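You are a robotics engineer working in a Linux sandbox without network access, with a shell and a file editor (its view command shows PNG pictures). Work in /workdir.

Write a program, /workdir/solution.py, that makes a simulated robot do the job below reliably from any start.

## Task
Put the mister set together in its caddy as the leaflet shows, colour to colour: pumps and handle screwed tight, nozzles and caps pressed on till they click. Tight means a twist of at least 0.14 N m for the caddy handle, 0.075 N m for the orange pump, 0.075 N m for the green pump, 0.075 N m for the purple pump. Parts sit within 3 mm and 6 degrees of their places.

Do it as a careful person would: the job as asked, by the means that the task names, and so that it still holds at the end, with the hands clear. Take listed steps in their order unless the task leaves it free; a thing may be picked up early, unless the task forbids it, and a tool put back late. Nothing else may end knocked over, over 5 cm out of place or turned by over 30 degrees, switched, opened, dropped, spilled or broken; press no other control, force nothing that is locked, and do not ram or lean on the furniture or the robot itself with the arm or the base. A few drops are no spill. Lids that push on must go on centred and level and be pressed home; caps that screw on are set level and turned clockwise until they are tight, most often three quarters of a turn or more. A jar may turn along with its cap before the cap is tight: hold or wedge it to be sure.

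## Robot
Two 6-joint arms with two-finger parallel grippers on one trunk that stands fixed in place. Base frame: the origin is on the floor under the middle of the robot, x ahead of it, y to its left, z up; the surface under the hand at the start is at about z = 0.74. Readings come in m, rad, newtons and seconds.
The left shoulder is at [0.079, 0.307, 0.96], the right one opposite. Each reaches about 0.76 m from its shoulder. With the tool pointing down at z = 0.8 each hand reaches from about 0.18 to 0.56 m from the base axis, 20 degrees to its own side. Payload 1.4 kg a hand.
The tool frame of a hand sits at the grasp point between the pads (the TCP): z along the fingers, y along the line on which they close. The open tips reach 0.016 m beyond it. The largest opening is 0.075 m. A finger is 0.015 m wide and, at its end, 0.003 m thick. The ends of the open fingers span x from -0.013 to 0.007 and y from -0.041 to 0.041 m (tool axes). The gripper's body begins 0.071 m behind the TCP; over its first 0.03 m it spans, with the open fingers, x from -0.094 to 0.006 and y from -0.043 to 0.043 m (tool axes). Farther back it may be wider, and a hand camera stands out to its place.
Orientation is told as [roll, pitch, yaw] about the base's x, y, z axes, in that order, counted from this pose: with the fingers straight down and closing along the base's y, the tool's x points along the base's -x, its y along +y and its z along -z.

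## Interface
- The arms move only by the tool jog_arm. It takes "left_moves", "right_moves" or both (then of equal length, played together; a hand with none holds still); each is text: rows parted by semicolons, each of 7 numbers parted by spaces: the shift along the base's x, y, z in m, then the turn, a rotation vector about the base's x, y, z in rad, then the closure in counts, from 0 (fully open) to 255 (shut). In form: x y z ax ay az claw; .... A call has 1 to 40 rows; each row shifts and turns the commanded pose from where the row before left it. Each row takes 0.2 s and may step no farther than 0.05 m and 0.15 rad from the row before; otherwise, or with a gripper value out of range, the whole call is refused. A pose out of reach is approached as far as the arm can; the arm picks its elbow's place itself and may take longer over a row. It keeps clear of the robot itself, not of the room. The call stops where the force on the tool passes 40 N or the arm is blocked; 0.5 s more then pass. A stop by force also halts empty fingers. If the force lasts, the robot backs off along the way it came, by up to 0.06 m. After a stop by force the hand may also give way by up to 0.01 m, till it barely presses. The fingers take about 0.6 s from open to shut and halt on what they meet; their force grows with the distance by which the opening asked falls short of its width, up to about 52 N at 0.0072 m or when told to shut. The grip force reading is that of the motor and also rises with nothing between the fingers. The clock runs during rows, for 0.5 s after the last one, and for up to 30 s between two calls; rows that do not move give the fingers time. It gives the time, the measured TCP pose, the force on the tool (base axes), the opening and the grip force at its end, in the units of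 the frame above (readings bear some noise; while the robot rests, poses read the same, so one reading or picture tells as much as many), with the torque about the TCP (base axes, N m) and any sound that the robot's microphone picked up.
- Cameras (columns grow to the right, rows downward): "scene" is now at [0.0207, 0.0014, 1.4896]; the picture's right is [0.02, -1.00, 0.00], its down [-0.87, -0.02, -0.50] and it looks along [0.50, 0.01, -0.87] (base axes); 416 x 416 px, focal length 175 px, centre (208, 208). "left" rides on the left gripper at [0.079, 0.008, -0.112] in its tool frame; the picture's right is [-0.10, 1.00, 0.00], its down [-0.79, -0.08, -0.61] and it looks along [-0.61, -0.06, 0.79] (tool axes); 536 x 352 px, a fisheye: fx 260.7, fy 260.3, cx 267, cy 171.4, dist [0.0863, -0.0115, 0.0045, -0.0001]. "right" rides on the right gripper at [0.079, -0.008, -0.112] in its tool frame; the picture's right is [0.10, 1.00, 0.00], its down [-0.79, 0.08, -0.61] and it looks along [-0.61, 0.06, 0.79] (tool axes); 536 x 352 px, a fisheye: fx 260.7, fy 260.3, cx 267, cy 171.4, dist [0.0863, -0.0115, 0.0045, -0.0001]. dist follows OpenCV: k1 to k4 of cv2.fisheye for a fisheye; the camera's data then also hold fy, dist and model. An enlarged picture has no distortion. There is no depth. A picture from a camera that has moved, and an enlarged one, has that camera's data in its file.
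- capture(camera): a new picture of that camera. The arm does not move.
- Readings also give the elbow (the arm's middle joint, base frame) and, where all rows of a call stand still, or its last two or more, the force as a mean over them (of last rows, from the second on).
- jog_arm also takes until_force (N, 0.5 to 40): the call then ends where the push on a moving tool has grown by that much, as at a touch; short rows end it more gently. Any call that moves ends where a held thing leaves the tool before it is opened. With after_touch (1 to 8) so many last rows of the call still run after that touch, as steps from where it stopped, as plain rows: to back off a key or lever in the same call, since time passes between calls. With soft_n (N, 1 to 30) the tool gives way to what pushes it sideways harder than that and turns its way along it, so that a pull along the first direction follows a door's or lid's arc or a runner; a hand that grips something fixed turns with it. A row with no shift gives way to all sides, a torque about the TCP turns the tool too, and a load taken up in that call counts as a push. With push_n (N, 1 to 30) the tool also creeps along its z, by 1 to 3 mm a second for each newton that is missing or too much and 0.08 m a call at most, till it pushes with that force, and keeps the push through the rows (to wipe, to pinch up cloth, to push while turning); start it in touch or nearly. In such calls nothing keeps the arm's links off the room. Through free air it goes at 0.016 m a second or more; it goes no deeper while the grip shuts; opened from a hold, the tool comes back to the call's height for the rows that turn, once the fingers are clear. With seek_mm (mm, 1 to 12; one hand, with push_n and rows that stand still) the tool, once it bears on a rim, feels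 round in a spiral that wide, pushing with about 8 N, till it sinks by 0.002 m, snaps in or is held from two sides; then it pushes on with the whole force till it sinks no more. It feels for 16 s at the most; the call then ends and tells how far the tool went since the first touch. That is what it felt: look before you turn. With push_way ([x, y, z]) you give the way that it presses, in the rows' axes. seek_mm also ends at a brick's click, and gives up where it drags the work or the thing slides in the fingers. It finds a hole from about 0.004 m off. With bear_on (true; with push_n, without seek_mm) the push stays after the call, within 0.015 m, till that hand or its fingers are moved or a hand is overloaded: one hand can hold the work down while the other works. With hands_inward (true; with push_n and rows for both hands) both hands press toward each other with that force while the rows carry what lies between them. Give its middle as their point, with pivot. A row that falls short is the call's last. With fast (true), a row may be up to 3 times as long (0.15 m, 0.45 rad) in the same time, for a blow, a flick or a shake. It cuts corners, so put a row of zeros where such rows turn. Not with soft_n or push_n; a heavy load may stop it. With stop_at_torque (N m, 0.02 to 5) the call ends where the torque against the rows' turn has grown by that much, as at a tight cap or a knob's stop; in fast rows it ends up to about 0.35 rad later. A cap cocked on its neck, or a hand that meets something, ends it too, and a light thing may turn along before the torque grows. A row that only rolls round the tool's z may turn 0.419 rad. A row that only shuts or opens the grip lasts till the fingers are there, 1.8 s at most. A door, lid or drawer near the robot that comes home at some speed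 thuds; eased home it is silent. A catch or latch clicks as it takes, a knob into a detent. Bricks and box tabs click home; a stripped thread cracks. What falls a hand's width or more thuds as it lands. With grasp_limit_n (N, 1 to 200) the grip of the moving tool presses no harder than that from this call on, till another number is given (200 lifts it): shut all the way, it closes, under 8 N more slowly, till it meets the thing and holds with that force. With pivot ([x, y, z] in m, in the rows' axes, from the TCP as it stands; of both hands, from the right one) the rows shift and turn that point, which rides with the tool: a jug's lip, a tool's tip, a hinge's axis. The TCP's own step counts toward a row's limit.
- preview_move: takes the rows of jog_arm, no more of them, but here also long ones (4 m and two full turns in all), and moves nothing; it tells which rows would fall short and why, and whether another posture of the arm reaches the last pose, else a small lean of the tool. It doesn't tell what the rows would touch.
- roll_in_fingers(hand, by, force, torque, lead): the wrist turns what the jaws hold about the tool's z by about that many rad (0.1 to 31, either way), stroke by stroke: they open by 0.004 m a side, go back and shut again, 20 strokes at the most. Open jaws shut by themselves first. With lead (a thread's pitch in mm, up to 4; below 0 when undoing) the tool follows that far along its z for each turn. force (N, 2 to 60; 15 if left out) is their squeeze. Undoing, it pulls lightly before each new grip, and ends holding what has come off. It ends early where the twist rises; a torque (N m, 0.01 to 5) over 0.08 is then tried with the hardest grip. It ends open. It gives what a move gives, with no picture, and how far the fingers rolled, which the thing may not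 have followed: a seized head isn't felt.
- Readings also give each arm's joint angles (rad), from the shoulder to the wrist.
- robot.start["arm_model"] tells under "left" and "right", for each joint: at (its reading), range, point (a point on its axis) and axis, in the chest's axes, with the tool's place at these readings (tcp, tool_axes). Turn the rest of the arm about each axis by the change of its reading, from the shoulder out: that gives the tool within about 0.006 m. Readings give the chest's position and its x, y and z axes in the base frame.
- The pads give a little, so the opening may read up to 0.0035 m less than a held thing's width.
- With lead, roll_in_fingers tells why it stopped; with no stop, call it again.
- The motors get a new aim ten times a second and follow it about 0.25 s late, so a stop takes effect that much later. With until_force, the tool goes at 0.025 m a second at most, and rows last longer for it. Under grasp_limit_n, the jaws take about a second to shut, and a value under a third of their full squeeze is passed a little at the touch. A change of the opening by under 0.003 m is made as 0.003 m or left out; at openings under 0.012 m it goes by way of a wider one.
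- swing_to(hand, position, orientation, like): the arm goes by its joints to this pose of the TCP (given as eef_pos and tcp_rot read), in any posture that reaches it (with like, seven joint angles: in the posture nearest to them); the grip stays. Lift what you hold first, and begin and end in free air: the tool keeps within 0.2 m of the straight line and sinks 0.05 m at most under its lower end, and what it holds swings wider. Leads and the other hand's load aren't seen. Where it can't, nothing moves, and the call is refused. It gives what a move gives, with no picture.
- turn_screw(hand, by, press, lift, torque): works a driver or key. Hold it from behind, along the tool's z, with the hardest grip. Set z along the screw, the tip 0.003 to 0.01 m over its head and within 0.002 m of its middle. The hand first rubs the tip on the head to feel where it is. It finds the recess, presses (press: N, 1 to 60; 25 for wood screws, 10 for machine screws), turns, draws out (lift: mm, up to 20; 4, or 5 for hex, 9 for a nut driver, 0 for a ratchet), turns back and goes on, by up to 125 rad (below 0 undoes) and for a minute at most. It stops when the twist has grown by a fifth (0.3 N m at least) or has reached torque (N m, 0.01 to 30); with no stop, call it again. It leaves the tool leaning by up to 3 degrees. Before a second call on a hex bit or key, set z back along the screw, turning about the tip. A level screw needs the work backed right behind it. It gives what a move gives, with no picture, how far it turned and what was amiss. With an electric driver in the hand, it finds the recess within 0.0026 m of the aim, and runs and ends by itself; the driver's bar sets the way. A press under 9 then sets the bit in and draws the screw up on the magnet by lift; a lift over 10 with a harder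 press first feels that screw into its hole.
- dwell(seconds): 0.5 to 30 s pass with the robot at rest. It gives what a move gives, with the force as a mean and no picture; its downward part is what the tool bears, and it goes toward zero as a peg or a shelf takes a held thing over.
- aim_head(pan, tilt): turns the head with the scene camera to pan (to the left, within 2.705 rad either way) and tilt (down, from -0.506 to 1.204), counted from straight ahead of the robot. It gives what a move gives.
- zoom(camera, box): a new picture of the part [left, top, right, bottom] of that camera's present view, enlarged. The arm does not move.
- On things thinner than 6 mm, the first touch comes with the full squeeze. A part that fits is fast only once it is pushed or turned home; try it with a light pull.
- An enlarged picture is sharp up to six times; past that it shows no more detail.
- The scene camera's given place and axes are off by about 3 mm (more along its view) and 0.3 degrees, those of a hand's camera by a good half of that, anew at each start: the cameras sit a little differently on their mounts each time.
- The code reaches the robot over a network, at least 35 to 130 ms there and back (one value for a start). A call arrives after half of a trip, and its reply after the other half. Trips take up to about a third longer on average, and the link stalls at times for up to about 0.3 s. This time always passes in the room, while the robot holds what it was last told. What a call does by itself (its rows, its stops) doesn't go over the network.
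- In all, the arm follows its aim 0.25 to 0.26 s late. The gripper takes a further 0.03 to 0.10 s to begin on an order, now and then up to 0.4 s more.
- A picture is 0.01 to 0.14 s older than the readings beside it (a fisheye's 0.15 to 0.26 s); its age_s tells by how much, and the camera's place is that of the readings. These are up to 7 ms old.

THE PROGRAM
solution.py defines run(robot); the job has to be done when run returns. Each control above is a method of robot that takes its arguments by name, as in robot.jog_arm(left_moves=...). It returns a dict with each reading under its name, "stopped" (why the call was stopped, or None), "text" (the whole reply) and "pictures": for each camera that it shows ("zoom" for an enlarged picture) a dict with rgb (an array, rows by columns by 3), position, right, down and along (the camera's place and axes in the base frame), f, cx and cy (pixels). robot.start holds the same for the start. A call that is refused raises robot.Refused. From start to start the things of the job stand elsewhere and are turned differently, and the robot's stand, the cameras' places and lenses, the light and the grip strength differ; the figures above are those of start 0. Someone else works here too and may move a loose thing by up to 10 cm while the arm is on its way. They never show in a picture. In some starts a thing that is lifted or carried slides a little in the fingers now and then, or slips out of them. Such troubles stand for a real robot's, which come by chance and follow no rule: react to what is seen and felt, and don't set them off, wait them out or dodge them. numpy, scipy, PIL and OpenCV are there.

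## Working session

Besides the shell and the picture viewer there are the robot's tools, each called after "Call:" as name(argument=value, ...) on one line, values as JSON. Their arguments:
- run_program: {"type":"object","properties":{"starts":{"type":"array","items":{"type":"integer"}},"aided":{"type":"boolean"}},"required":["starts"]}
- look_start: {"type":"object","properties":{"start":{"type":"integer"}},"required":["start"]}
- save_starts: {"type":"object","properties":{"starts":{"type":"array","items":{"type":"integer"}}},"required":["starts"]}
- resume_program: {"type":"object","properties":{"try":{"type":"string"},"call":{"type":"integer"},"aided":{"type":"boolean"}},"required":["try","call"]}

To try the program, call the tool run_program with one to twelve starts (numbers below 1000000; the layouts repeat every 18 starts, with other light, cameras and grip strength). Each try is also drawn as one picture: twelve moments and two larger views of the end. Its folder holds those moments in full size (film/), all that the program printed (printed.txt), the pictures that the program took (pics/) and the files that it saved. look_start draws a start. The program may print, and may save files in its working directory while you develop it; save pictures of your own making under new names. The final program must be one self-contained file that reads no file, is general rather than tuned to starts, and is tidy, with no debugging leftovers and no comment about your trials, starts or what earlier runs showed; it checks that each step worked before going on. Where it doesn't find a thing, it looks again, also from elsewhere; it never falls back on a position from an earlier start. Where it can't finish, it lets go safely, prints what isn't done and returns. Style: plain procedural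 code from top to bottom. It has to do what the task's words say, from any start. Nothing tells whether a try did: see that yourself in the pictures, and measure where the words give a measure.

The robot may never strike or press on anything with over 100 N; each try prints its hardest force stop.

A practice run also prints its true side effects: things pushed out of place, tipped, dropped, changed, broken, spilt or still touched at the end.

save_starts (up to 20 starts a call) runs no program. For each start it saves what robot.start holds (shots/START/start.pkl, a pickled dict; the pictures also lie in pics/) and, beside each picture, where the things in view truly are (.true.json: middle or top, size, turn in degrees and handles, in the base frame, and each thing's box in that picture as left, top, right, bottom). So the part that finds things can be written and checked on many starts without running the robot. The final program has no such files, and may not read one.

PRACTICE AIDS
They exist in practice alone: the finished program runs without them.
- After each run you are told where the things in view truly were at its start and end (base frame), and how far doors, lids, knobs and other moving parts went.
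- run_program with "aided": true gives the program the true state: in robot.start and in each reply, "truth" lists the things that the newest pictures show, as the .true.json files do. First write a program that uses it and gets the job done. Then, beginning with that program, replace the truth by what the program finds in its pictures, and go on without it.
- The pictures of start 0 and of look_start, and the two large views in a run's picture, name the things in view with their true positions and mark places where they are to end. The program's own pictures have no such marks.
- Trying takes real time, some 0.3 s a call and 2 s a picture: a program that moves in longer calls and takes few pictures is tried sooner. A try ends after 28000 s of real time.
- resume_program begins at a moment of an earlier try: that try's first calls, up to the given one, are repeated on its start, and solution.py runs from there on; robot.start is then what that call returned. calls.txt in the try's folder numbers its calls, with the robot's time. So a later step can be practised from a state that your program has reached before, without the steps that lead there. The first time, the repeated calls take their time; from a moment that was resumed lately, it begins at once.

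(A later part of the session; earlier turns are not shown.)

```bash
cd /workdir && sed -n 1560,2030p solution.py
```

```text
    if len(index):
        gap = clearance(hand, q.reshape(-1, 6), balls, skip, -10 * MM, 12 * MM).reshape(3, -1).min(0)
        sight = np.linspace(watched, arms[hand]['mount'][:3, 3], 16)[1:]
        sight = sight @ near[:, :3, :3].transpose(0, 2, 1) + near[:, None, :3, 3]
        blind = np.any([distance_to(thing, sight).min(1) < 2 * MM for thing in others_than(*skip)], axis=0)
        blind = blind + 3 * (not in_field(hand, watched))
        barred = sum(length(length((far - pose) * [0.06, 0.06, 0.06, 1])) < 0.03 for pose in arms[hand]['barred'])
        cost[index] = np.where(gap > 0.5 * MM, 3 * blind + 8 * barred + ((12 * MM - gap) / (4 * MM)) ** 2
                               + (np.maximum(0.2 - room, 0) / 0.08) ** 2 + (np.maximum(1.25 - q[..., 2].min(0), 0) / 0.2) ** 2
                               + (1 + tools[index, 2, 2]) / 0.17 + 8 * np.abs(tools[index, 2, 1]) + 0.3 * q[0, :, 5] ** 2, np.inf)
    return cost


def around(name):
    """The names of a part and of what it is fitted on, which do not count as being in the hand's way."""
    return [name] + [other for other in stack_under(name) if PARTS[other][0] != 'bottle' or PARTS[name][0] == 'pump']


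def grasps_of(name, thorough):
    """The ways to take a part, the easiest first. One on its seat is best taken across the last grip, which sets it upright."""
    thing = things[name]
    kind, pinch = thing['kind'], np.zeros(3) if thing['state'] == 'loose' else thing['pinch']
    spins = spins_of(thing['pose'], 72 if thorough else 30)
    grips = [(None, GRIPS[kind][1], 0)] + SPARE_GRIPS.get(kind, []) * (thorough and thing['state'] == 'loose')
    found = {}
    for (height, span, roll), (extra, out, price) in itertools.product(grips, GRASPS):
        holds = holds_for(kind, 2.5 if thorough else 10, out, height, span, roll)
        tools = spins @ inverse(np.array(list(holds.values())))[:, None]
        for hand in HANDS:
            costs = price + strain_of(hand, tools.reshape(-1, 4, 4), span + extra, around(name)).reshape(len(holds), -1)
            costs += 20 * (tools[..., :3, 1] @ pinch) ** 2
            for lean, row, cost in zip(holds, tools, costs):
                key = (hand, height, roll, lean // 5)
                least = cost.min() + (6 * (not shows_in(hand, kind, holds[lean], span)) if np.isfinite(cost.min()) else 0)
                if least < found.get(key, {'cost': np.inf})['cost']:
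                    found[key] = dict(cost=least, hand=hand, hold=holds[lean], tool=row[np.argmin(cost)], span=span, opening=span + extra)
    return sorted(found.values(), key=lambda grasp: grasp['cost'])


def best_spin(hand, name, hold, count=30):
    """The easiest way to bring a part down on its seat in this hold: the cost, and the part's pose."""
    kind = things[name]['kind']
    askew = abs(apply(inverse(hold), PADS)[2] - GRIPS[kind][0]) > 20 * MM or abs(hold[1, 2]) > 0.12
    too_steep = kind in PUSH_GRIPS and not -0.2 < np.arctan2(-hold[0, 2], -hold[2, 2]) < 1
    if things[name].get('aside') or askew or too_steep or sight_angle(hand, hold) < 17:
        return np.inf, None
    poses = spins_of(place_of(name), count)
    cost = 1.5 * strain_of(hand, poses @ inverse(hold), GRIPS[kind][1] + 8 * MM, around(name), FITS[kind]['rise'],
                           apply(hold, lip_of(name)))
    return cost.min() + (max(35 - sight_angle(hand, hold), 0) / 5) ** 2, poses[np.argmin(cost)]


def bare_spots(name):
    """Points on the table that are well apart, and far from everything but one part."""
    spots = table_grid(0.02)
    spots = spots[(outside(field(), spots) < -0.01) & (outside(world['top'], spots) < -0.055)]
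    room = np.min([distance_to(other, spots + UP * 0.01) - 0.03 * (other['kind'] == 'caddy') for other in others_than(name)], axis=0)
    chosen = []
    for spot in spots[np.argsort(-room)][:np.sum(room > 0.03)]:
        if len(chosen) < 30 and all(length(spot - other) > 0.055 for other in chosen):
            chosen.append(spot)
    return chosen


def free_among(name, poses):
    """Those of some poses of a part in which it is clear of everything else."""
    balls = load_balls(things[name]['kind'], np.eye(4))[:, :3]
    points = np.array([apply(pose, balls) for pose in poses]).reshape(-1, len(balls), 3)
    free = np.min([distance_to(other, points).min(1) for other in others_than(name)], axis=0) > 0.012
    return [pose for pose, clear in zip(poses, free) if clear]


def resting_places(name):
    """Poses in which a part can be put down on bare table, as groups of equal spins."""
    kind = things[name]['kind']
    tilts = SHAPES[kind]['tilts'][:1 + (name in world['fallen'])]
    poses = [at_rest(kind, spot, yaw, tilt) for spot in bare_spots(name) for tilt in tilts
             for yaw in (np.arange(0, 6.28, 0.42) if np.sin(tilt) > 0.5 else [0])]
    return [spins_of(pose, 2 if is_lying(pose) else 20) for pose in free_among(name, poses)]


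def toppling_places(hand, name):
    """Poses in which a held part is as low over bare table as the hand can bring it, though it will not stay so."""
    balls, poses = balls_now(hand), []
    for spot, yaw, lean in itertools.product(bare_spots(name), (-0.8, 0, 0.8), (-0.3, 0, 0.3, 0.6)):
        tool = tool_pose(spot, azimuth_from(hand, spot) + yaw, lean)
        lowest = (apply(tool, balls[:, :3])[:, 2] - balls[:, 3]).min()
        poses.append(shift(UP * (world['table'] + 2 * MM - lowest)) @ tool @ arms[hand]['hold'])
    return [pose[None] for pose in free_among(name, poses)]


def may_be_tipped(name):
    """Whether a part may need turning over, and is squat enough to be let go on its edge to that end."""
    return name in world['fallen'] and SHAPES[things[name]['kind']]['height'] < 50 * MM


def on_edge(name, poses):
    """Poses on the table from which a part tips over into one of some resting poses."""
    z, r = SHAPES[things[name]['kind']]['profile'].T
    poses = np.concatenate([poses @ about(things[name]['middle'], turn([0, angle, 0])) for angle in (-0.5, 0.5)])
    upright = poses[:, 2, 2:3]
    poses[:, 2, 3] = world['table'] + (r * np.sqrt(1 - upright ** 2) - z * upright).max(1)
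    return poses


def resting_strain(hand, name, places, hold):
    """For each resting place, the strain of its easiest spin in this hold, and that spin."""
    width = GRIPS[things[name]['kind']][1] + GRASPS[1][0]
    cost = strain_of(hand, np.concatenate(places) @ inverse(hold), width, [name], STAND_OFF)
    groups = np.split(cost, np.cumsum([len(place) for place in places])[:-1])
    return np.array([group.min() for group in groups]), [place[np.argmin(group)] for place, group in zip(places, groups)]


def stops_for(name):
    """The places where a part may be let go on its way, and the cost of getting it from each to its seat."""
    places = resting_places(name)
    if not places:
        return None
    holds = list(itertools.product(HANDS, holds_for(things[name]['kind'], 10, GRASPS[2 * may_be_tipped(name)][1]).values()))
    edges = [on_edge(name, place) for place in places if may_be_tipped(name)]
    strain = np.array([resting_strain(hand, name, places + edges, hold)[0] for hand, hold in holds])
    holding = direct = np.array([0.0 if things[name].get('aside') else best_spin(hand, name, hold)[0] for hand, hold in holds])
    for _ in range(3):
        resting = (strain[:, :len(places)] + holding[:, None]).min(0) + REGRASP_COST
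        resting = np.r_[resting, resting[:len(edges)] + TIPPING_COST]
        holding = np.minimum(direct, (strain + resting).min(1))
    return places + edges, np.minimum(resting, HOPELESS)


def way_on(hand, name, hold, stops):
    """The easiest way on for a part in a hold: the cost, the part's next pose, and whether that is on its seat."""
    way = (*best_spin(hand, name, hold, 60), True)
    if stops:
        strain, poses = resting_strain(hand, name, stops[0], hold)
        k = np.argmin(strain + stops[1])
        way = min(way, (strain[k] + stops[1][k], poses[k], False), key=lambda option: option[0])
    return way


def headroom(name, pose):
    """The least gap that a part keeps from other things as it rises from a pose."""
    points = load_balls(things[name]['kind'], pose)[:, :3] + np.arange(0.01, 0.08, 0.01)[:, None, None] * UP
    return min(distance_to(other, points).min() for other in others_than(*around(name)))


def way_out(hand, tool, width, name, hold, height):
    """The clearest way to raise a part by a height, or by as much as the arm can, if need be from under something.

    Gives the gap that the way keeps, and its motor angles.
    """
    balls = np.vstack([hand_balls(width), load_balls(things[name]['kind'], hold)])
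    asides = [about(tool[:3, 3], turn(UP * yaw)) for yaw in (-0.4, 0.4, -0.8, 0.8)]
    asides += [shift(level(yaw) * out) for out in (0.025, 0.05, 0.075) for yaw in np.arange(0, 6.28, 0.524)]
    ways = [[shift(unit(UP - back * tool[:3, 2]) * height * share)] for share in (1, 0.6) for back in (0, 0.6, 3)]
    ways += [[shift(UP * 8 * MM), aside, shift(UP * height * share)] for aside in asides for share in (1, 0.3)]
    best = (-np.inf, None)
    for moves in ways:
        bonus = (1 - len(moves)) * 0.5 * MM
        if best[0] < 3 * MM + bonus:
            corners = list(itertools.accumulate(moves, lambda pose, move: move @ pose, initial=tool))
            path, room = (np.concatenate(column) for column in zip(*(line(hand, a, b) for a, b in zip(corners, corners[1:]))))
            gap = min(clearance(hand, path, balls, around(name), -10 * MM)[1:].min(), 3 * MM,
                      headroom(name, corners[-1] @ hold) - 5 * MM)
            best = max(best, (gap + min(room.min(), 0) + bonus, path), key=lambda way: way[0])
    return best


def can_come_out(name, option):
    return (headroom(name, things[name]['pose']) > 0
            or way_out(option['hand'], option['tool'], option['span'], name, option['hold'], 40 * MM)[0] > -1 * MM)


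def plan_pick(name):
    """The grasp with which a part gets to its seat most easily, if need be by way of resting places."""
    least, best, stops = HOPELESS, None, None
    for thorough in (False, True):
        grasps = grasps_of(name, thorough) if least > AWKWARD else []
        for detour in (False, True):
            for option in grasps:
                if option['cost'] + detour * (REGRASP_COST + 5) < least:
                    stops = stops or detour and stops_for(name)
                    cost = option['cost'] + way_on(option['hand'], name, option['hold'], detour and stops)[0]
                    if cost < least and can_come_out(name, option):
                        least, best = cost, option
    if best is None:
        raise Cramped('neither hand can get the %s to its place' % name, place_of(name)[:3, 3] if grasps else middle_of(things[name]))
    return best


def plan_put(hand, name):
    """The pose to which to take a held part, and whether that is on its seat or at a resting place."""
    way = way_on(hand, name, arms[hand]['hold'], None)
    if way[0] > REGRASP_COST + 5:
        way = way_on(hand, name, arms[hand]['hold'], stops_for(name))
    places = [] if np.isfinite(way[0]) else toppling_places(hand, name)
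    if places:
        way = way_on(hand, name, arms[hand]['hold'], (places, np.zeros(len(places))))
        world['fallen'].add(name)
    if not np.isfinite(way[0]):
        raise Trouble('the %s cannot be set down as it is held' % name)
    return way[1:]


# ---------------------------------------------------------------- picking and putting down

def look_at(hand, name, reach):
    return look(hand, middle_of(things[name]), things[name]['extent'] + reach)


def holder():
    return next((hand for hand in HANDS if arms[hand]['load']), None)


def still_held(hand):
    return not arms[hand]['lost'] and shut_on(hand, arms[hand]['span'])


def refit_load(hand, view):
    """Fit the held part's pose in the fingers to a picture, searching wider if it has slid or swung.

    Tells whether the picture bears that pose out.
    """
    arm = arms[hand]
    if not still_held(hand):
        raise Trouble('the %s has slipped out' % arm['load'])
    thing, tool, others = things[arm['load']], tool_now(hand), others_than(*around(arm['load']))
    if out_of_sight(view, thing, others) or not shows_in(hand, thing['kind'], arm['hold'], arm['width']):
        return True
    pieces, roll = [(thing['kind'], np.eye(4))], 0.015 + 0.7 * abs(arm['hold'][1, 2]) * (abs(arm['hold'][1, 2]) > 0.08)
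    frame = shift(apply(tool, PADS)) @ swing(level(heading(tool[:, 1])), tool[:3, 1]) @ turn(UP * (heading(tool[:, 1]) - np.pi / 2))
    pose, share, _ = fit(view, pieces, thing['pose'], frame, [0.7 * MM, 1 * MM, 1.5 * MM, roll, arm['swing'], roll], 3 * MM, others)
    needed = share + 0.13
    for angle, slide in itertools.product(SWINGS if share < 0.8 else (), (0, -10 * MM)):
        start = frame @ shift(UP * slide) @ turn([0, angle, 0]) @ inverse(frame) @ thing['pose']
        wide, wide_share, _ = fit(view, pieces, start, frame, [1.5 * MM, 1 * MM, 6 * MM, roll, 0.15, roll], 8 * MM, others)
        score = wide_share - 0.25 * angle_between(wide[:3, 2], thing['pose'][:3, 2])
        if score > needed and wide_share > 0.6 and colour_share(view, arm['load'], wide) > 0.4:
            pose, share, needed, arm['swing'] = wide, wide_share, score, LOOSE_SWING
    if share > 0.45:
        arm['hold'] = squared(inverse(tool) @ pose)
        thing['pose'] = tool @ arm['hold']
    return share > 0.45


def check_load(hand, view):
    if not refit_load(hand, view):
        raise Trouble('the %s is not in the hand as it should be' % arms[hand]['load'])


def make_sure_of(name):
    if not look_closely(name):
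        world['fallen'].add(name)
        raise Trouble('the %s is not where it seemed to be' % name)


def hover_at(name):
    """Bring a hand in front of a part and look at the part again. Gives the grasp, or nothing if it will no longer do."""
    if is_lying(things[name]['pose']) and not things[name].get('seen closely'):
        make_sure_of(name)
    thing = things[name]
    if (thing['kind'] in MOUTHS and name in world['fallen'] and thing['state'] == 'loose'
            and thing.get('way up', np.zeros(3)) @ thing['pose'][:3, 2] < 0.9):
        find_mouth(name)
    if thing['state'] != 'loose':
        thing['pose'] = moved_to(thing['pose'], place_of(name) @ shift(UP * height_over_place(name)))
    plan = plan_pick(name)
    hand, before = plan['hand'], thing['pose']
    take_turn(hand)
    open_to(hand, FULL_OPENING if plan['opening'] > 45 * MM else plan['opening'] + 15 * MM)
    travel(hand, motor_angles(hand, plan['tool'] @ shift(-UP * STAND_OFF))[0])
    open_to(hand, plan['opening'])
    if thing['state'] != 'loose':
        thing['pose'] = shift(UP * (inspect(hand, name, [height_over_place(name)]))) @ place_of(name)
    elif not refit_resting(look_at(hand, name, 25 * MM), name) and not thing.get('seen closely'):
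        return make_sure_of(name)
    tool = moved_to(before, thing['pose']) @ inverse(before) @ plan['tool']
    near = length(six_of(inverse(plan['tool']) @ tool) * [1, 1, 1, 0.05, 0.05, 0.05]) < 15 * MM
    if near and np.isfinite(strain_of(hand, tool[None], plan['opening'] - 3 * MM, around(name))[0]):
        return dict(plan, tool=tool)
    return None


def grasp(name):
    """Take hold of a part. Gives the hand that holds it."""
    plan = hover_at(name) or hover_at(name) or hover_at(name)
    if not plan:
        raise Trouble('the %s keeps moving' % name)
    hand, thing = plan['hand'], things[name]
    trim = np.zeros(3)
    for back, pace in ((25 * MM, 0.5), (0, 0.3), (0, 0.3)):
        goal = plan['tool'] @ shift(-UP * back)
        glide(hand, shift(trim) @ goal, pace)
        miss = (tool_now(hand) - goal)[:3, 3]
        if length(miss) > 4.5 * MM:
            trim = np.clip(trim - 0.8 * miss, -10 * MM, 10 * MM)
        elif not back:
            break
    squeeze(hand, GRIPS[thing['kind']][2], plan['span'])
    hold = inverse(tool_now(hand)) @ thing['pose']
    off_centre = apply(hold, apply(inverse(plan['hold']), PADS) * UP)[1]
    standing = thing['state'] == 'loose' and thing['kind'] != 'funnel' and not is_lying(thing['pose'])
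    arms[hand].update(load=name, hold=squared(shift([0, -off_centre, 0]) @ hold), span=plan['span'], lost=False, snapped=False,
                      swing=FIRM_SWING if standing else LOOSE_SWING, touch=None if thing['state'] == 'loose' else tool_now(hand))
    thing['state'] = 'held'
    if not still_held(hand):
        raise Trouble('the fingers have missed the %s' % name)
    return hand


def pick(name):
    hand = grasp(name)
    lift(hand, 40 * MM)
    check_load(hand, look_at(hand, name, 5 * MM))
    return hand


def lift(hand, height):
    arm = arms[hand]
    follow(hand, way_out(hand, tool_now(hand), arm['width'], arm['load'], arm['hold'], height)[1], 0.4)
    rest(hand)


def let_go(hand, state):
    """Ease off whatever the hand presses with, and open it."""
    arm = arms[hand]
    follow(hand, [arm['q']], learn=False)
    things[arm['load']].update(state=state, pinch=tool_now(hand)[:3, 1])
    arm.update(load=None, touch=None)
    open_to(hand, arm['width'] + 10 * MM)


def back_off(hand):
    """Draw the open fingers back from a part, by the way that is clearest."""
    tool = tool_now(hand)
    paths = [line(hand, tool, shift(unit(up * UP - tool[:3, 2]) * 45 * MM) @ tool) for up in (1, 0, 10)]
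    balls = balls_now(hand)
    gaps = [min(clearance(hand, path, balls, (), -10 * MM).min(), 2 * MM) + min(room.min(), 0) for path, room in paths]
    follow(hand, paths[np.argmax(gaps)][0], 0.5)
    rest(hand)


def settled(kind, pose):
    """The resting pose that is nearest to the pose in which a part is let go over the table."""
    tilt = min(SHAPES[kind]['tilts'], key=lambda tilt: abs(tilt - angle_between(pose[:3, 2], UP)))
    return at_rest(kind, np.r_[coloured_axis(kind, pose)[0, :2], world['table']], heading(pose[:, 2]), tilt)


def put_down(hand, name, pose):
    """Set a held part down on the table; from a little higher if it does not show how it sits in the fingers."""
    arm = arms[hand]
    travel(hand, motor_angles(hand, shift(UP * STAND_OFF) @ pose @ inverse(arm['hold']))[0], pace=0.7)
    rest(hand)
    unseen = not refit_load(hand, look_at(hand, name, 5 * MM))
    tool = shift(UP * 12 * MM * unseen) @ moved_to(things[name]['pose'], pose) @ inverse(arm['hold'])
    lead = lead_down(hand, tool)
    plunge(hand, shift(UP * 10 * MM) @ tool, STAND_OFF - 10 * MM, lead)
    miss = tool_now(hand)[2, 3] - tool[2, 3] - 10 * MM
    plunge(hand, shift(-UP * (miss + 2 * MM)) @ tool, 21 * MM, lead)
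    things[name].update({'out of sight': False, 'seen closely': True, 'aside': False})
    let_go(hand, 'loose')
    things[name]['pose'] = settled(things[name]['kind'], things[name]['pose'])
    back_off(hand)
    refit_resting(look_at(hand, name, 25 * MM), name)


def move_aside(name):
    """Put a part down where it is easy to get at and in nothing's way."""
    things[name].update(aside=True, moved=True)
    hand = holder() or pick(name)
    put_down(hand, name, plan_put(hand, name)[0])


# ---------------------------------------------------------------- setting a part on its seat

# For each kind: the height of its place over its seat's foot; how far above that place it begins its way down, passes
# over its seat, meets the seat's mouth and comes to rest by itself; and the step by which it feels for the mouth.
FITS = {kind: dict(zip(('place', 'rise', 'clear', 'mouth', 'rest', 'step'), np.array(heights) * MM)) for kind, heights in {
    'funnel': (9, 50, 17, 16.8, 0, 1.2), 'bottle': (9, 50, 17.6, 17.5, 0, 1.2), 'pump': (17.5, 95, 65.2, 10.2, 6, 3.0),
    'nozzle': (79.2, 40, 7.7, 7.55, 7.5, 0.9), 'cap': (71, 52, 22, 8.3, 8, 1.0), 'handle': (28.4, 42, 12.6, 12.3, 4, 1.6)}.items()}
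# Steps ahead of the camera, the way in which a picture tells least, and across.
SEARCH = ((0, 0), (-1, 0), (1, 0), (0, 0), (-2, 0), (2, 0), (-0.5, -0.6), (0.5, 0.6), (-0.5, 0.6), (0.5, -0.6), (-3, 0), (3, 0))
PUSH_GRIPS = {'nozzle': 45, 'cap': 35}


def seat_of(name):
    kind, colour = PARTS[name]
    return {'pump': '%s bottle' % colour, 'nozzle': '%s pump' % colour, 'cap': '%s pump' % colour}.get(kind, 'caddy')


def place_of(name):
    kind, colour = PARTS[name]
    across = {'bottle': SOCKETS.get(colour), 'funnel': FUNNEL_HOLE}.get(kind, (0, 0))
    return things[seat_of(name)]['pose'] @ shift([*across, FITS[kind]['place']])


def stack_under(name):
    """The parts that are set in the socket where this one belongs, from the bottle up."""
    below = itertools.takewhile(lambda other: other != name, PARTS)
    return [other for other in below if PARTS[other][1] == PARTS[name][1] and other in things and things[other]['state'] == 'set']


def moved_to(pose, place):
    """A round part's pose, brought to a place with as little turning as it needs."""
    pose = swing(pose[:3, 2], place[:3, 2]) @ pose
    return shift(place[:3, 3] - pose[:3, 3]) @ pose


def refit_caddy(view, reach):
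    """Fit the caddy to a picture, starting from where it would stand level on the table. Tells how well it shows."""
    before = things['caddy']['pose']
    before = standing_at([*before[:2, 3], heading(before[:, 0])], world['table'])
    pose, share, _ = fit(view, [('caddy', np.eye(4))], before, before @ shift(UP * CADDY_TOP),
                         [reach, reach, 1 * MM, 0.002, 0.002, 5 * reach], reach, others_than('caddy'))
    if share > 0.6:
        set_caddy(pose)
    return share


def glance_at_caddy(hand):
    refit_caddy(look(hand, apply(things['caddy']['pose'], UP * CADDY_TOP), 0.11), 6 * MM)


def refit_seat(view, name, reach):
    """Fit what a part goes on to a picture: the caddy, or the stack in its socket. Tells how well it shows."""
    if seat_of(name) == 'caddy':
        return refit_caddy(view, reach)
    stack = stack_under(name)
    pieces = [(things[part]['kind'], inverse(things[stack[0]]['pose']) @ things[part]['pose']) for part in stack]
    socket = place_of(stack[0])
    pose, share, _ = fit(view, pieces, socket, socket, [1.5 * MM, 1.5 * MM, 1 * MM, 0.008, 0.008, 0], reach, others_than(*stack))
    if share > 0.5:
        for part, (_, inner) in zip(stack, pieces):
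            things[part]['pose'] = pose @ inner
    return share


def look_at_seat(hand, name):
    """A picture of a part together with its seat."""
    ends = np.array([middle_of(things[name]), place_of(name)[:3, 3] - UP * 15 * MM])
    return look(hand, ends.mean(0), length(ends[1] - ends[0]) / 2 + (70 if seat_of(name) == 'caddy' else 30) * MM)


def check_both(hand, name, reach):
    """Measure the held part and its seat in one picture."""
    view = look_at_seat(hand, name)
    check_load(hand, view)
    if refit_seat(view, name, reach) < 0.5 and in_picture(view, project(view, place_of(name)[:3, 3]), 40):
        raise Trouble('the seat of the %s is not where it was' % name)


def lip_of(name):
    """The point of a part, in its own frame, that meets the seat's mouth."""
    return UP * (56 * MM if things[name]['kind'] == 'pump' else 0)


def enter(hand, name, spin):
    """Bring a held part down on its seat. Plunges that end in the air show by how much the aim must be trimmed."""
    arm, kind, lip = arms[hand], things[name]['kind'], lip_of(name)
    heights = FITS[kind]
    lead = lead_down(hand, shift(UP * heights['mouth']) @ spin @ inverse(arm['hold']))
    trim = np.zeros(3)

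    def go_to(height, drop):
        goal = shift(offset) @ moved_to(spin, place_of(name)) @ shift(UP * height)
        plunge(hand, shift(trim) @ goal @ inverse(arm['hold']), max(drop, height_over_place(name) - height), lead)
        miss = apply(things[name]['pose'], lip) - apply(goal, lip)
        if max(length(miss), length(trim)) > 14 * MM:
            raise Trouble('the %s is held up on its way down' % name)
        return miss

    ahead, correction = level(heading(spin[:3, 3] - camera_now(hand)[:3, 3])), np.zeros(3)
```

```bash
cd /workdir && sed -n 2030,2502p solution.py
```

```text
    ahead, correction = level(heading(spin[:3, 3] - camera_now(hand)[:3, 3])), np.zeros(3)
    for attempt, (out, across) in enumerate(SEARCH[:1] * (kind in PUSH_GRIPS) + SEARCH):
        wanted = (out * ahead + across * np.cross(UP, ahead)) * heights['step']
        offset = wanted + correction
        if attempt == 0:
            trim = trim - go_to(heights['clear'] + 13 * MM, 18 * MM)
        trim = trim - go_to(heights['clear'] + 6 * MM, 18 * MM) * (0.8 if attempt == 0 else 0.3)
        check_both(hand, name, 4 * MM)
        if kind == 'pump' and any(go_to(heights['clear'] - depth, 18 * MM)[2] > 4 * MM for depth in (8 * MM, 24 * MM)):
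            continue
        for count in range(5):
            miss = go_to(heights['mouth'] + 4.5 * MM, 18 * MM)
            trim = trim - 0.5 * miss
            if length(miss[:2]) < (0.45 + 0.1 * count) * MM and abs(miss[2]) < 2 * MM:
                break
        if kind in PUSH_GRIPS:
            miss = go_to(heights['mouth'] - 1.5 * MM, 24 * MM)
            squeeze(hand, PUSH_GRIPS[kind])
            sink(hand, 0, arm['hold'][:3, 3], 2)
            arm['touch'] = tool_now(hand)
            aside = press_on(hand, name)
            if aside is None:
                return
            correction = correction - 0.7 * (aside - wanted - miss * [1, 1, 0])
            if length(correction) > 6 * MM:
                correction = -correction / 3  # a part that sinks behind its seat looks like one that is short of it
        else:
            go_to(heights['mouth'] - (3 if kind == 'pump' else 6.5) * MM, 27 * MM)
            arm['swing'] = LOOSE_SWING
            if kind == 'handle':
                check_both(hand, name, 4 * MM)
            if kind == 'pump' or over_seat(name, 6 * MM) < heights['mouth'] - 3.5 * MM:
                sink(hand, max(height_over_place(name) - heights['rest'], 0), apply(arm['hold'], lip), 3)
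                return
        arm['swing'] = LOOSE_SWING
    raise Trouble('the %s does not go in' % name)


def height_over_place(name):
    return apply(inverse(place_of(name)), things[name]['pose'][:3, 3])[2]


def shows_on_seat(view, name, heights):
    """Fit a part that has been left on its seat at one of some heights to a picture. Tells whether it shows there."""
    if not view:
        return False
    refit_seat(view, name, 5 * MM)
    starts = [place_of(name) @ shift(UP * height) for height in heights]
    others = others_than(name, *stack_under(name)[1:])
    pose, share, _ = max((fit(view, [(things[name]['kind'], np.eye(4))], start, start, [0.5 * MM, 0.5 * MM, 2 * MM, 0.02, 0.02, 0],
                              3 * MM, others) for start in starts), key=lambda result: result[1])
    if share > 0.5:
        things[name]['pose'] = pose
    return share > 0.5


def side_view(name):
    """A picture of a part on its seat, as nearly as may be along the line on which the fingers closed on it."""
    return close_view(name, 0.11 if seat_of(name) == 'caddy' else 0.045, 10 * things[name]['pinch'])


def inspect(hand, name, heights, may_leave=False):
    """Look at a part on its seat, from elsewhere too if need be and the hand may leave. Gives its height over its place."""
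    things[name]['pose'] = place_of(name) @ shift(UP * heights[0])
    if not (shows_on_seat(look_at_seat(hand, name), name, heights) or may_leave and shows_on_seat(side_view(name), name, heights)):
        forget(name)
        raise Trouble('the %s is not on its seat' % name)
    return height_over_place(name)


def seen_on_seat(hand, name, lifted=0.0):
    """Where a held part is from its place, by a picture alone, which holds also while a load bends the arm.

    The picture gives a sight line. Gives its point nearest to the seat's axis, where the part is if it is centred,
    and how far the part is aside if it rests on its seat's mouth.
    """
    view = look_at_seat(hand, name)
    check_load(hand, view)
    seat, place = stack_under(name), place_of(name)
    pieces = [(things[part]['kind'], inverse(place) @ things[part]['pose']) for part in seat]
    pose, share, _ = max((fit(view, pieces, start, start, [5 * MM] * 3 + [0.03] * 3, 11 * MM, others_than(*seat), 0)
                          for start in (place, shift(UP * lifted) @ place)[:1 + (lifted > 0)]), key=lambda result: result[1])
    if share < 0.5:
        raise Trouble('the seat of the %s does not show' % name)
    eye, foot = apply(place @ inverse(pose), [view['eye'], things[name]['pose'][:3, 3]]) - place[:3, 3]
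    ray = unit(foot - eye)
    over = foot - ray * (foot[:2] @ ray[:2]) / (ray[:2] @ ray[:2])
    beyond = np.clip((FITS[things[name]['kind']]['mouth'] - over[2]) * ray[2] / (ray[2] ** 2 + 0.03), -4 * MM, 4 * MM)
    return over, (over + beyond * ray) * [1, 1, 0]


def press_home(hand, name, touch):
    """Press a held part down harder and harder till it snaps. Tells whether it has been pressed in full.

    Given the height at which the part touched, stop early unless it gives way from there along the seat's axis.
    """
    arm = arms[hand]
    aim, load, caught = arm['aim'], bearing(hand, arm['q'], arm['hold'][:3, 3], 1.0), True
    for force in range(3, 28, 3):
        try:
            send(hand, np.linspace(arm['aim'], aim + force * load, 4)[1:])
        except Stopped:
            break
        if force == 9 and touch is not None and not arm['snapped']:
            over = seen_on_seat(hand, name)[0]
            caught = over[2] < touch - 0.7 * MM and length(over[:2]) < (0.7 if things[name]['kind'] == 'nozzle' else 2) * MM
        if arm['snapped'] or not caught:
            break
    send(hand, np.linspace(arm['aim'], aim, force // 4 + 2)[1:])
    things[name]['presses'] = things[name].get('presses', 0) + caught
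    return caught or arm['snapped']


def comes_free(hand, name):
    """Lift a held part a little and tell whether its seat stays behind; if that comes along, put both back."""
    arm = arms[hand]
    height = min(seen_on_seat(hand, name)[0][2], FITS[things[name]['kind']]['mouth'] + 2 * MM)
    glide(hand, shift(UP * 12 * MM) @ arm['touch'], 0.3, learn=False)
    if seen_on_seat(hand, name, 12 * MM)[0][2] > height + 3 * MM:
        arm['touch'] = None
        return True
    glide(hand, arm['touch'], 0.3, learn=False)
    return False


def press_on(hand, name):
    """Press home a held part that touches its seat. If it is not centred, lift it off and give how far it was aside.

    A nozzle that is pressed hard off centre jams on the stem, so it has to be seen to give way first, or to hold on.
    """
    kind = things[name]['kind']
    for tugs in range(3):
        over, aside = seen_on_seat(hand, name)
        sure = tugs == 2 or kind == 'cap' and over[2] < FITS[kind]['mouth'] - 3 * MM
        if (tugs or kind == 'cap' or length(aside) < 2.5 * MM) and press_home(hand, name, None if sure else over[2]):
            return None
        if comes_free(hand, name):
            break
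    return aside


def count_as_set(name):
    things[name].update(state='set', pose=place_of(name))


def leave_on_seat(hand, name):
    """Let go of a part on its seat, and see how it sits."""
    thing = things[name]
    kind, heights = thing['kind'], FITS[thing['kind']]
    highest = {'pump': 14 * MM, 'handle': 7.5 * MM}.get(kind, 4.5 * MM)
    if kind in PUSH_GRIPS and not arms[hand]['snapped']:
        highest = 1.8 * MM if thing.get('presses', 0) > 1 else -np.inf
    let_go(hand, 'started')
    back_off(hand)
    height = inspect(hand, name, [heights['rest'] * (kind in THREADS), heights['mouth']], may_leave=True)
    thing.update({'out of sight': True, 'seen closely': True})
    if height > highest or angle_between(thing['pose'][:3, 2], UP) > 0.09:
        thing['state'] = 'started' if kind in (*PUSH_GRIPS, 'pump') else 'loose'
        raise Trouble('the %s has not gone home' % name)
    if kind not in THREADS:
        count_as_set(name)


def set_on_seat(hand, name, spin):
    """Bring a held part to its seat and leave it there, pushed home unless it is to be screwed."""
    hover = shift(UP * FITS[things[name]['kind']]['rise']) @ spin @ inverse(arms[hand]['hold'])
    travel(hand, motor_angles(hand, hover)[0], pace=0.7)
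    rest(hand)
    if seat_of(name) != 'caddy':
        glance_at_caddy(hand)
    check_both(hand, name, 8 * MM)
    enter(hand, name, spin)
    leave_on_seat(hand, name)


def press_again(name):
    """Take hold of a part that has not gone home and press it home, or else lift it off."""
    hand = grasp(name)
    squeeze(hand, PUSH_GRIPS[things[name]['kind']])
    if press_on(hand, name) is None:
        leave_on_seat(hand, name)
    else:
        lift(hand, 30 * MM)


def lean_of(name):
    """By how much a part on its seat has swung about the line on which the fingers closed; a look along that line shows it."""
    view = side_view(name)
    if not view or refit_seat(view, name, 6 * MM) < 0.5:
        return 0.0
    place = things[name]['pose'] = place_of(name)
    pose, share, _ = fit(view, [(things[name]['kind'], np.eye(4))], place, place @ shift(UP * 4 * MM),
                         [0.4 * MM, 0.4 * MM, 1 * MM, 0.12, 0.12, 0], 3 * MM, others_than(name, *stack_under(name)[1:]))
    ahead = level(heading(place[:3, 3] - view['eye']))
    return abs(np.cross(ahead, pose[:3, 2])[2]) * (share > 0.5)


def set_upright(name):
    """Right a nozzle that leans on its stem by squeezing it between upright pads, and press it down again."""
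    pinch = things[name]['pinch']
    for _ in range(2):
        if lean_of(name) < 0.06:
            return
        hand = grasp(name)
        squeeze(hand, PUSH_GRIPS['nozzle'])
        sink(hand, 0, arms[hand]['hold'][:3, 3], 15)
        let_go(hand, 'set')
        things[name].update(pose=place_of(name), pinch=pinch)
        back_off(hand)


# ---------------------------------------------------------------- screwing

# For each kind: the thread's pitch.
THREADS = {'pump': 3 * MM, 'handle': 1 * MM}
STROKE_STEP = np.radians(6)


def plan_strokes(name):
    """The hand, and its poses about the foot of a part, for the longest easy stroke clockwise."""
    kind, foot = things[name]['kind'], shift(place_of(name)[:3, 3] + UP * FITS[things[name]['kind']]['rest'] / 2)
    best = (-np.inf, None, None)
    for hand, lean in itertools.product(HANDS, np.radians(np.arange(-20, 61, 10))):
        yaws = azimuth_from(hand, foot[:3, 3]) + np.arange(np.pi, -np.pi, -STROKE_STEP)
        tools = np.array([turn(UP * yaw) for yaw in yaws]) @ inverse(hold_for(kind, lean))
        cost = strain_of(hand, foot @ tools, GRIPS[kind][1] + 12 * MM, around(name), 12 * MM)
        q = motor_angles(hand, foot @ tools)[0]
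        cost[1:][np.abs(np.diff(q, axis=0)).max(1) > 0.4] = np.inf
        for count in range(4, 19):
            windows = np.lib.stride_tricks.sliding_window_view(cost, count + 1)
            scores = 5 * np.log(count) - (windows.max(1) + windows.mean(1)) / 2
            if scores.max() > best[0]:
                best = (scores.max(), hand, tools[np.argmax(scores):][:count + 1])
    if best[1] is None:
        raise Cramped('neither hand has room to turn the %s' % name, foot[:3, 3])
    return best[1:]


def stroke_once(hand, name, tools, grip, push, **stop):
    """Grip a part, turn it while bearing down, let go and turn back. Gives the angle turned, and whether the twist stopped it."""
    arm, kind = arms[hand], things[name]['kind']
    tools = shift(things[name]['pose'][:3, 3]) @ tools
    axis = things[name]['pose'][:3, 3] + UP * GRIPS[kind][0]
    point = apply(inverse(tools[0]), axis)
    path = motor_angles(hand, tools)[0]
    follow(hand, [path[0]], 0.3, learn=False)
    if not squeeze(hand, grip, GRIPS[kind][1]):
        raise Trouble('the fingers have missed the %s' % name)
    pressed = np.array([q + bearing(hand, q, point, push) for q in path])
    pressed += np.clip(np.gradient(pressed, axis=0) / 0.003, -1, 1) * arm['band'] - arm['bias']
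    send(hand, np.linspace(arm['aim'], pressed[0], push // 5 + 2)[1:])
    before = tool_now(hand)
    try:
        reading = send(hand, pressed[1:], **stop)
    except Stopped as stopped:
        reading = stopped.args[1]
        if not stop or 'orque' not in str(reading['stopped']):
            raise
    turned = -rotation_vector(tool_now(hand) @ inverse(before))[2]
    end = np.argmin(length(path - arm['q']))
    send(hand, np.linspace(arm['aim'], arm['q'] - arm['bias'], push // 5 + 2)[1:])
    open_to(hand, GRIPS[kind][1] + 12 * MM)
    follow(hand, path[end::-1], 0.8, learn=False)
    return turned, bool(reading['stopped'])


def screw_pump(hand, name, tools):
    """Run a pump down on its bottle, then tighten it while bearing down so hard that the bottle holds in its socket."""
    height, turned, tightened, sunk = inspect(hand, name, [height_over_place(name)]), things[name].get('turned', 0.0), 0.0, 0.0
    while tightened < np.radians(240) or sunk > 0.7 * MM:
        if turned > np.radians(2600):
            raise Trouble('the %s does not run down its thread' % name)
        down = height < 2.5 * MM
        push = 24 if down else min(6 + 6 * int(turned / np.radians(400)), 24)
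        angle = 0.0
        while angle < np.radians(130):
            angle += max(stroke_once(hand, name, tools, 45 if push > 10 else 25, push)[0], STROKE_STEP)
        turned = things[name]['turned'] = turned + angle
        tightened += angle * (down and turned > np.radians(750))
        sunk = height - inspect(hand, name, [max(height - angle / (2 * np.pi) * THREADS['pump'], 0), height])
        height -= sunk
    if height > 2.8 * MM:
        raise Trouble('the %s is not down on its bottle' % name)


def screw_handle(hand, name, tools):
    """Turn the handle till two strokes in a row end early against a firm twist."""
    thing = things[name]
    turned, checked, firm, limit = thing.get('turned', 0.0), -np.inf, 0, 0.17
    while firm < 2:
        if turned > np.radians(3000) or limit > 0.45:
            raise Trouble('the handle does not come tight')
        height = max(FITS['handle']['rest'] - turned / (2 * np.pi) * THREADS['handle'], 0)
        if turned > checked + np.radians(240):
            checked = turned
            inspect(hand, name, [height])
        thing['pose'] = place_of(name) @ shift(UP * height)
        angle, stopped = stroke_once(hand, name, tools, 26 if turned < np.radians(1900) else 40, 8,
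                                     stop_at_torque=limit + 0.05 * firm)
        turned = thing['turned'] = turned + max(angle, STROKE_STEP)
        firm = firm + 1 if stopped and turned > np.radians(1000) else 0
        limit += 0.04 * (stopped and not firm)
    if inspect(hand, name, [0.0]) > 2.5 * MM:
        raise Trouble('the handle is not down on the caddy')


def screw(name):
    hand, tools = plan_strokes(name)
    kind = things[name]['kind']
    start = shift(things[name]['pose'][:3, 3]) @ tools[0]
    take_turn(hand)
    open_to(hand, GRIPS[kind][1] + 16 * MM)
    travel(hand, motor_angles(hand, shift(unit(UP - start[:3, 2]) * 40 * MM) @ start)[0])
    rest(hand)
    glance_at_caddy(hand)
    inspect(hand, name, [height_over_place(name)])
    glide(hand, shift(things[name]['pose'][:3, 3]) @ tools[0], 0.3)
    (screw_pump if kind == 'pump' else screw_handle)(hand, name, tools)
    count_as_set(name)
    back_off(hand)
    glance_at_caddy(hand)


# ---------------------------------------------------------------- the job

def is_set(name):
    return name in things and things[name]['state'] == 'set'


def cost_of_taking(name):
    return min([option['cost'] for option in grasps_of(name, False) or grasps_of(name, True)], default=HOPELESS)


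def fenced_in(name):
    """Whether a part would be much harder to take than now, once its turn has come and the caddy has filled."""
    now, cost = dict(things), cost_of_taking(name)
    for other, (kind, colour) in PARTS.items():
        if other != name and STEPS.index(kind) <= STEPS.index(PARTS[name][0]):
            things[other] = dict(new_thing(kind, place_of(other), colour), state='set')
    later = cost_of_taking(name)
    things.clear()
    things.update(now)
    return later > max(AWKWARD, cost + REGRASP_COST)


def clear_the_way():
    """Move aside those parts near the caddy that it would fence in."""
    for name, (kind, _) in PARTS.items():
        if (kind in STEPS[2:] and name in things and things[name]['state'] == 'loose' and not things[name].get('moved')
                and distance_to(things['caddy'], middle_of(things[name])) < 0.12 and fenced_in(name)):
            move_aside(name)


def make_room(name, point):
    """Move aside the loose part that is nearest to a point where a hand finds no room for another part."""
    near = [(float(distance_to(thing, point)), other) for other, thing in things.items()
            if other in PARTS and other != name and thing['state'] == 'loose' and not thing.get('moved')]
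    if near and min(near)[0] < 0.2:
        move_aside(min(near)[1])


def put_in(name):
    """Take a part from wherever it is to its place, putting it down on the way where one grasp will not do."""
    if holder() and arms[holder()]['load'] != name:
        move_aside(arms[holder()]['load'])
    if name not in things:
        survey([name], 6)
    if name not in things:
        world['fallen'].add(name)
        raise Trouble('the %s is not to be seen' % name)
    if things[name]['state'] == 'loose':
        things[name]['aside'] = False
    if things[name]['state'] == 'started' and things[name]['kind'] in PUSH_GRIPS:
        press_again(name)
    for _ in range(4):
        if things[name]['state'] in ('loose', 'held'):
            hand = holder() or pick(name)
            pose, on_seat = plan_put(hand, name)
            (set_on_seat if on_seat else put_down)(hand, name, pose)
    if things[name]['state'] == 'started':
        screw(name)
    if not is_set(name):
        raise Trouble('the %s does not get to its place' % name)
    if things[name]['kind'] == 'nozzle':
        set_upright(name)


def over_seat(name, leeway):
    """How high a part is over its place, if it is within some leeway of the line up from there."""
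    foot = apply(inverse(place_of(name)), things[name]['pose'][:3, 3]) if seat_of(name) in things else np.ones(3)
    return foot[2] if length(foot[:2]) < leeway and foot[2] > -20 * MM else np.inf


def free_hand(hand):
    """Bring a hand out of where it got into trouble. It keeps what it holds, unless that may be caught on its seat."""
    arm, name = arms[hand], arms[hand]['load']
    if name and not still_held(hand):
        let_go(hand, 'loose')
        forget(name)
    elif name and arm['touch'] is not None:
        glide(hand, arm['touch'], 0.3, learn=False)
        let_go(hand, 'started')
        things[name]['pose'] = place_of(name) @ shift(UP * FITS[things[name]['kind']]['mouth'] / 2)
    elif name:
        lift(hand, max(40 * MM, FITS[things[name]['kind']]['rise'] - over_seat(name, 30 * MM)))
        if not refit_load(hand, look_at(hand, name, 10 * MM)):
            things[name]['aside'] = True
    if not arm['load'] and tool_now(hand)[2, 3] < world['table'] + 0.2:
        open_to(hand, min(arm['width'] + 8 * MM, FULL_OPENING))
        back_off(hand)


def recover():
    """After a trouble: shun the poses that led to it, get the hands clear and look at the table again."""
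    for hand in HANDS:
        arms[hand]['barred'].append(arms[hand]['goal'])
        free_hand(hand)
    survey([], 0)


def attempt(step, *arguments):
    """Run a step. Gives the trouble that it ran into, if any."""
    try:
        step(*arguments)
    except (Trouble, world['robot'].Refused, LookupError, TypeError, ValueError, cv2.error) as trouble:
        print('Trouble:', trouble.args[0] if isinstance(trouble, Trouble) else repr(trouble))
        return trouble
    return None


def went_well(step, *arguments):
    """Run a step, and recover if it runs into trouble."""
    world['trouble'] = attempt(step, *arguments)
    for _ in range(3 if world['trouble'] else 0):
        if not attempt(recover):
            break
    return not world['trouble']


def assemble():
    """Put in the parts step by step, those for the far sockets first, turning to another when one gives trouble."""
    tries, step = dict.fromkeys(PARTS, 0), STEPS[0]
    for _ in range(3):
        if went_well(clear_the_way):
            break
    while not all(map(is_set, PARTS)):
        kind = next(PARTS[name][0] for name in PARTS if not is_set(name))
        if kind != step:
            step = kind
            went_well(survey, [], 0)
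        held = holder() and arms[holder()]['load']
        name = min((name for name in PARTS if PARTS[name][0] == kind and not is_set(name)),
                   key=lambda name: (name != held, tries[name], -length(place_of(name)[:2, 3])))
        if tries[name] == 7:
            return
        tries[name] += 1
        if not went_well(put_in, name) and isinstance(world['trouble'], Cramped) and tries[name] > 1:
            went_well(make_room, name, world['trouble'].args[1])


def run(robot):
    start_up(robot)
    if any(not attempt(get_ready) for _ in range(4)):
        assemble()
    for _ in range(2):
        if holder():
            went_well(move_aside, arms[holder()]['load'])
    for hand in HANDS:
        if arms[hand]['load']:
            attempt(let_go, hand, 'loose')
        attempt(park, hand)
    undone = [name for name in PARTS if not is_set(name)]
    print('Not done: ' + ', '.join(undone) if undone else 'The mister set is together.')
```

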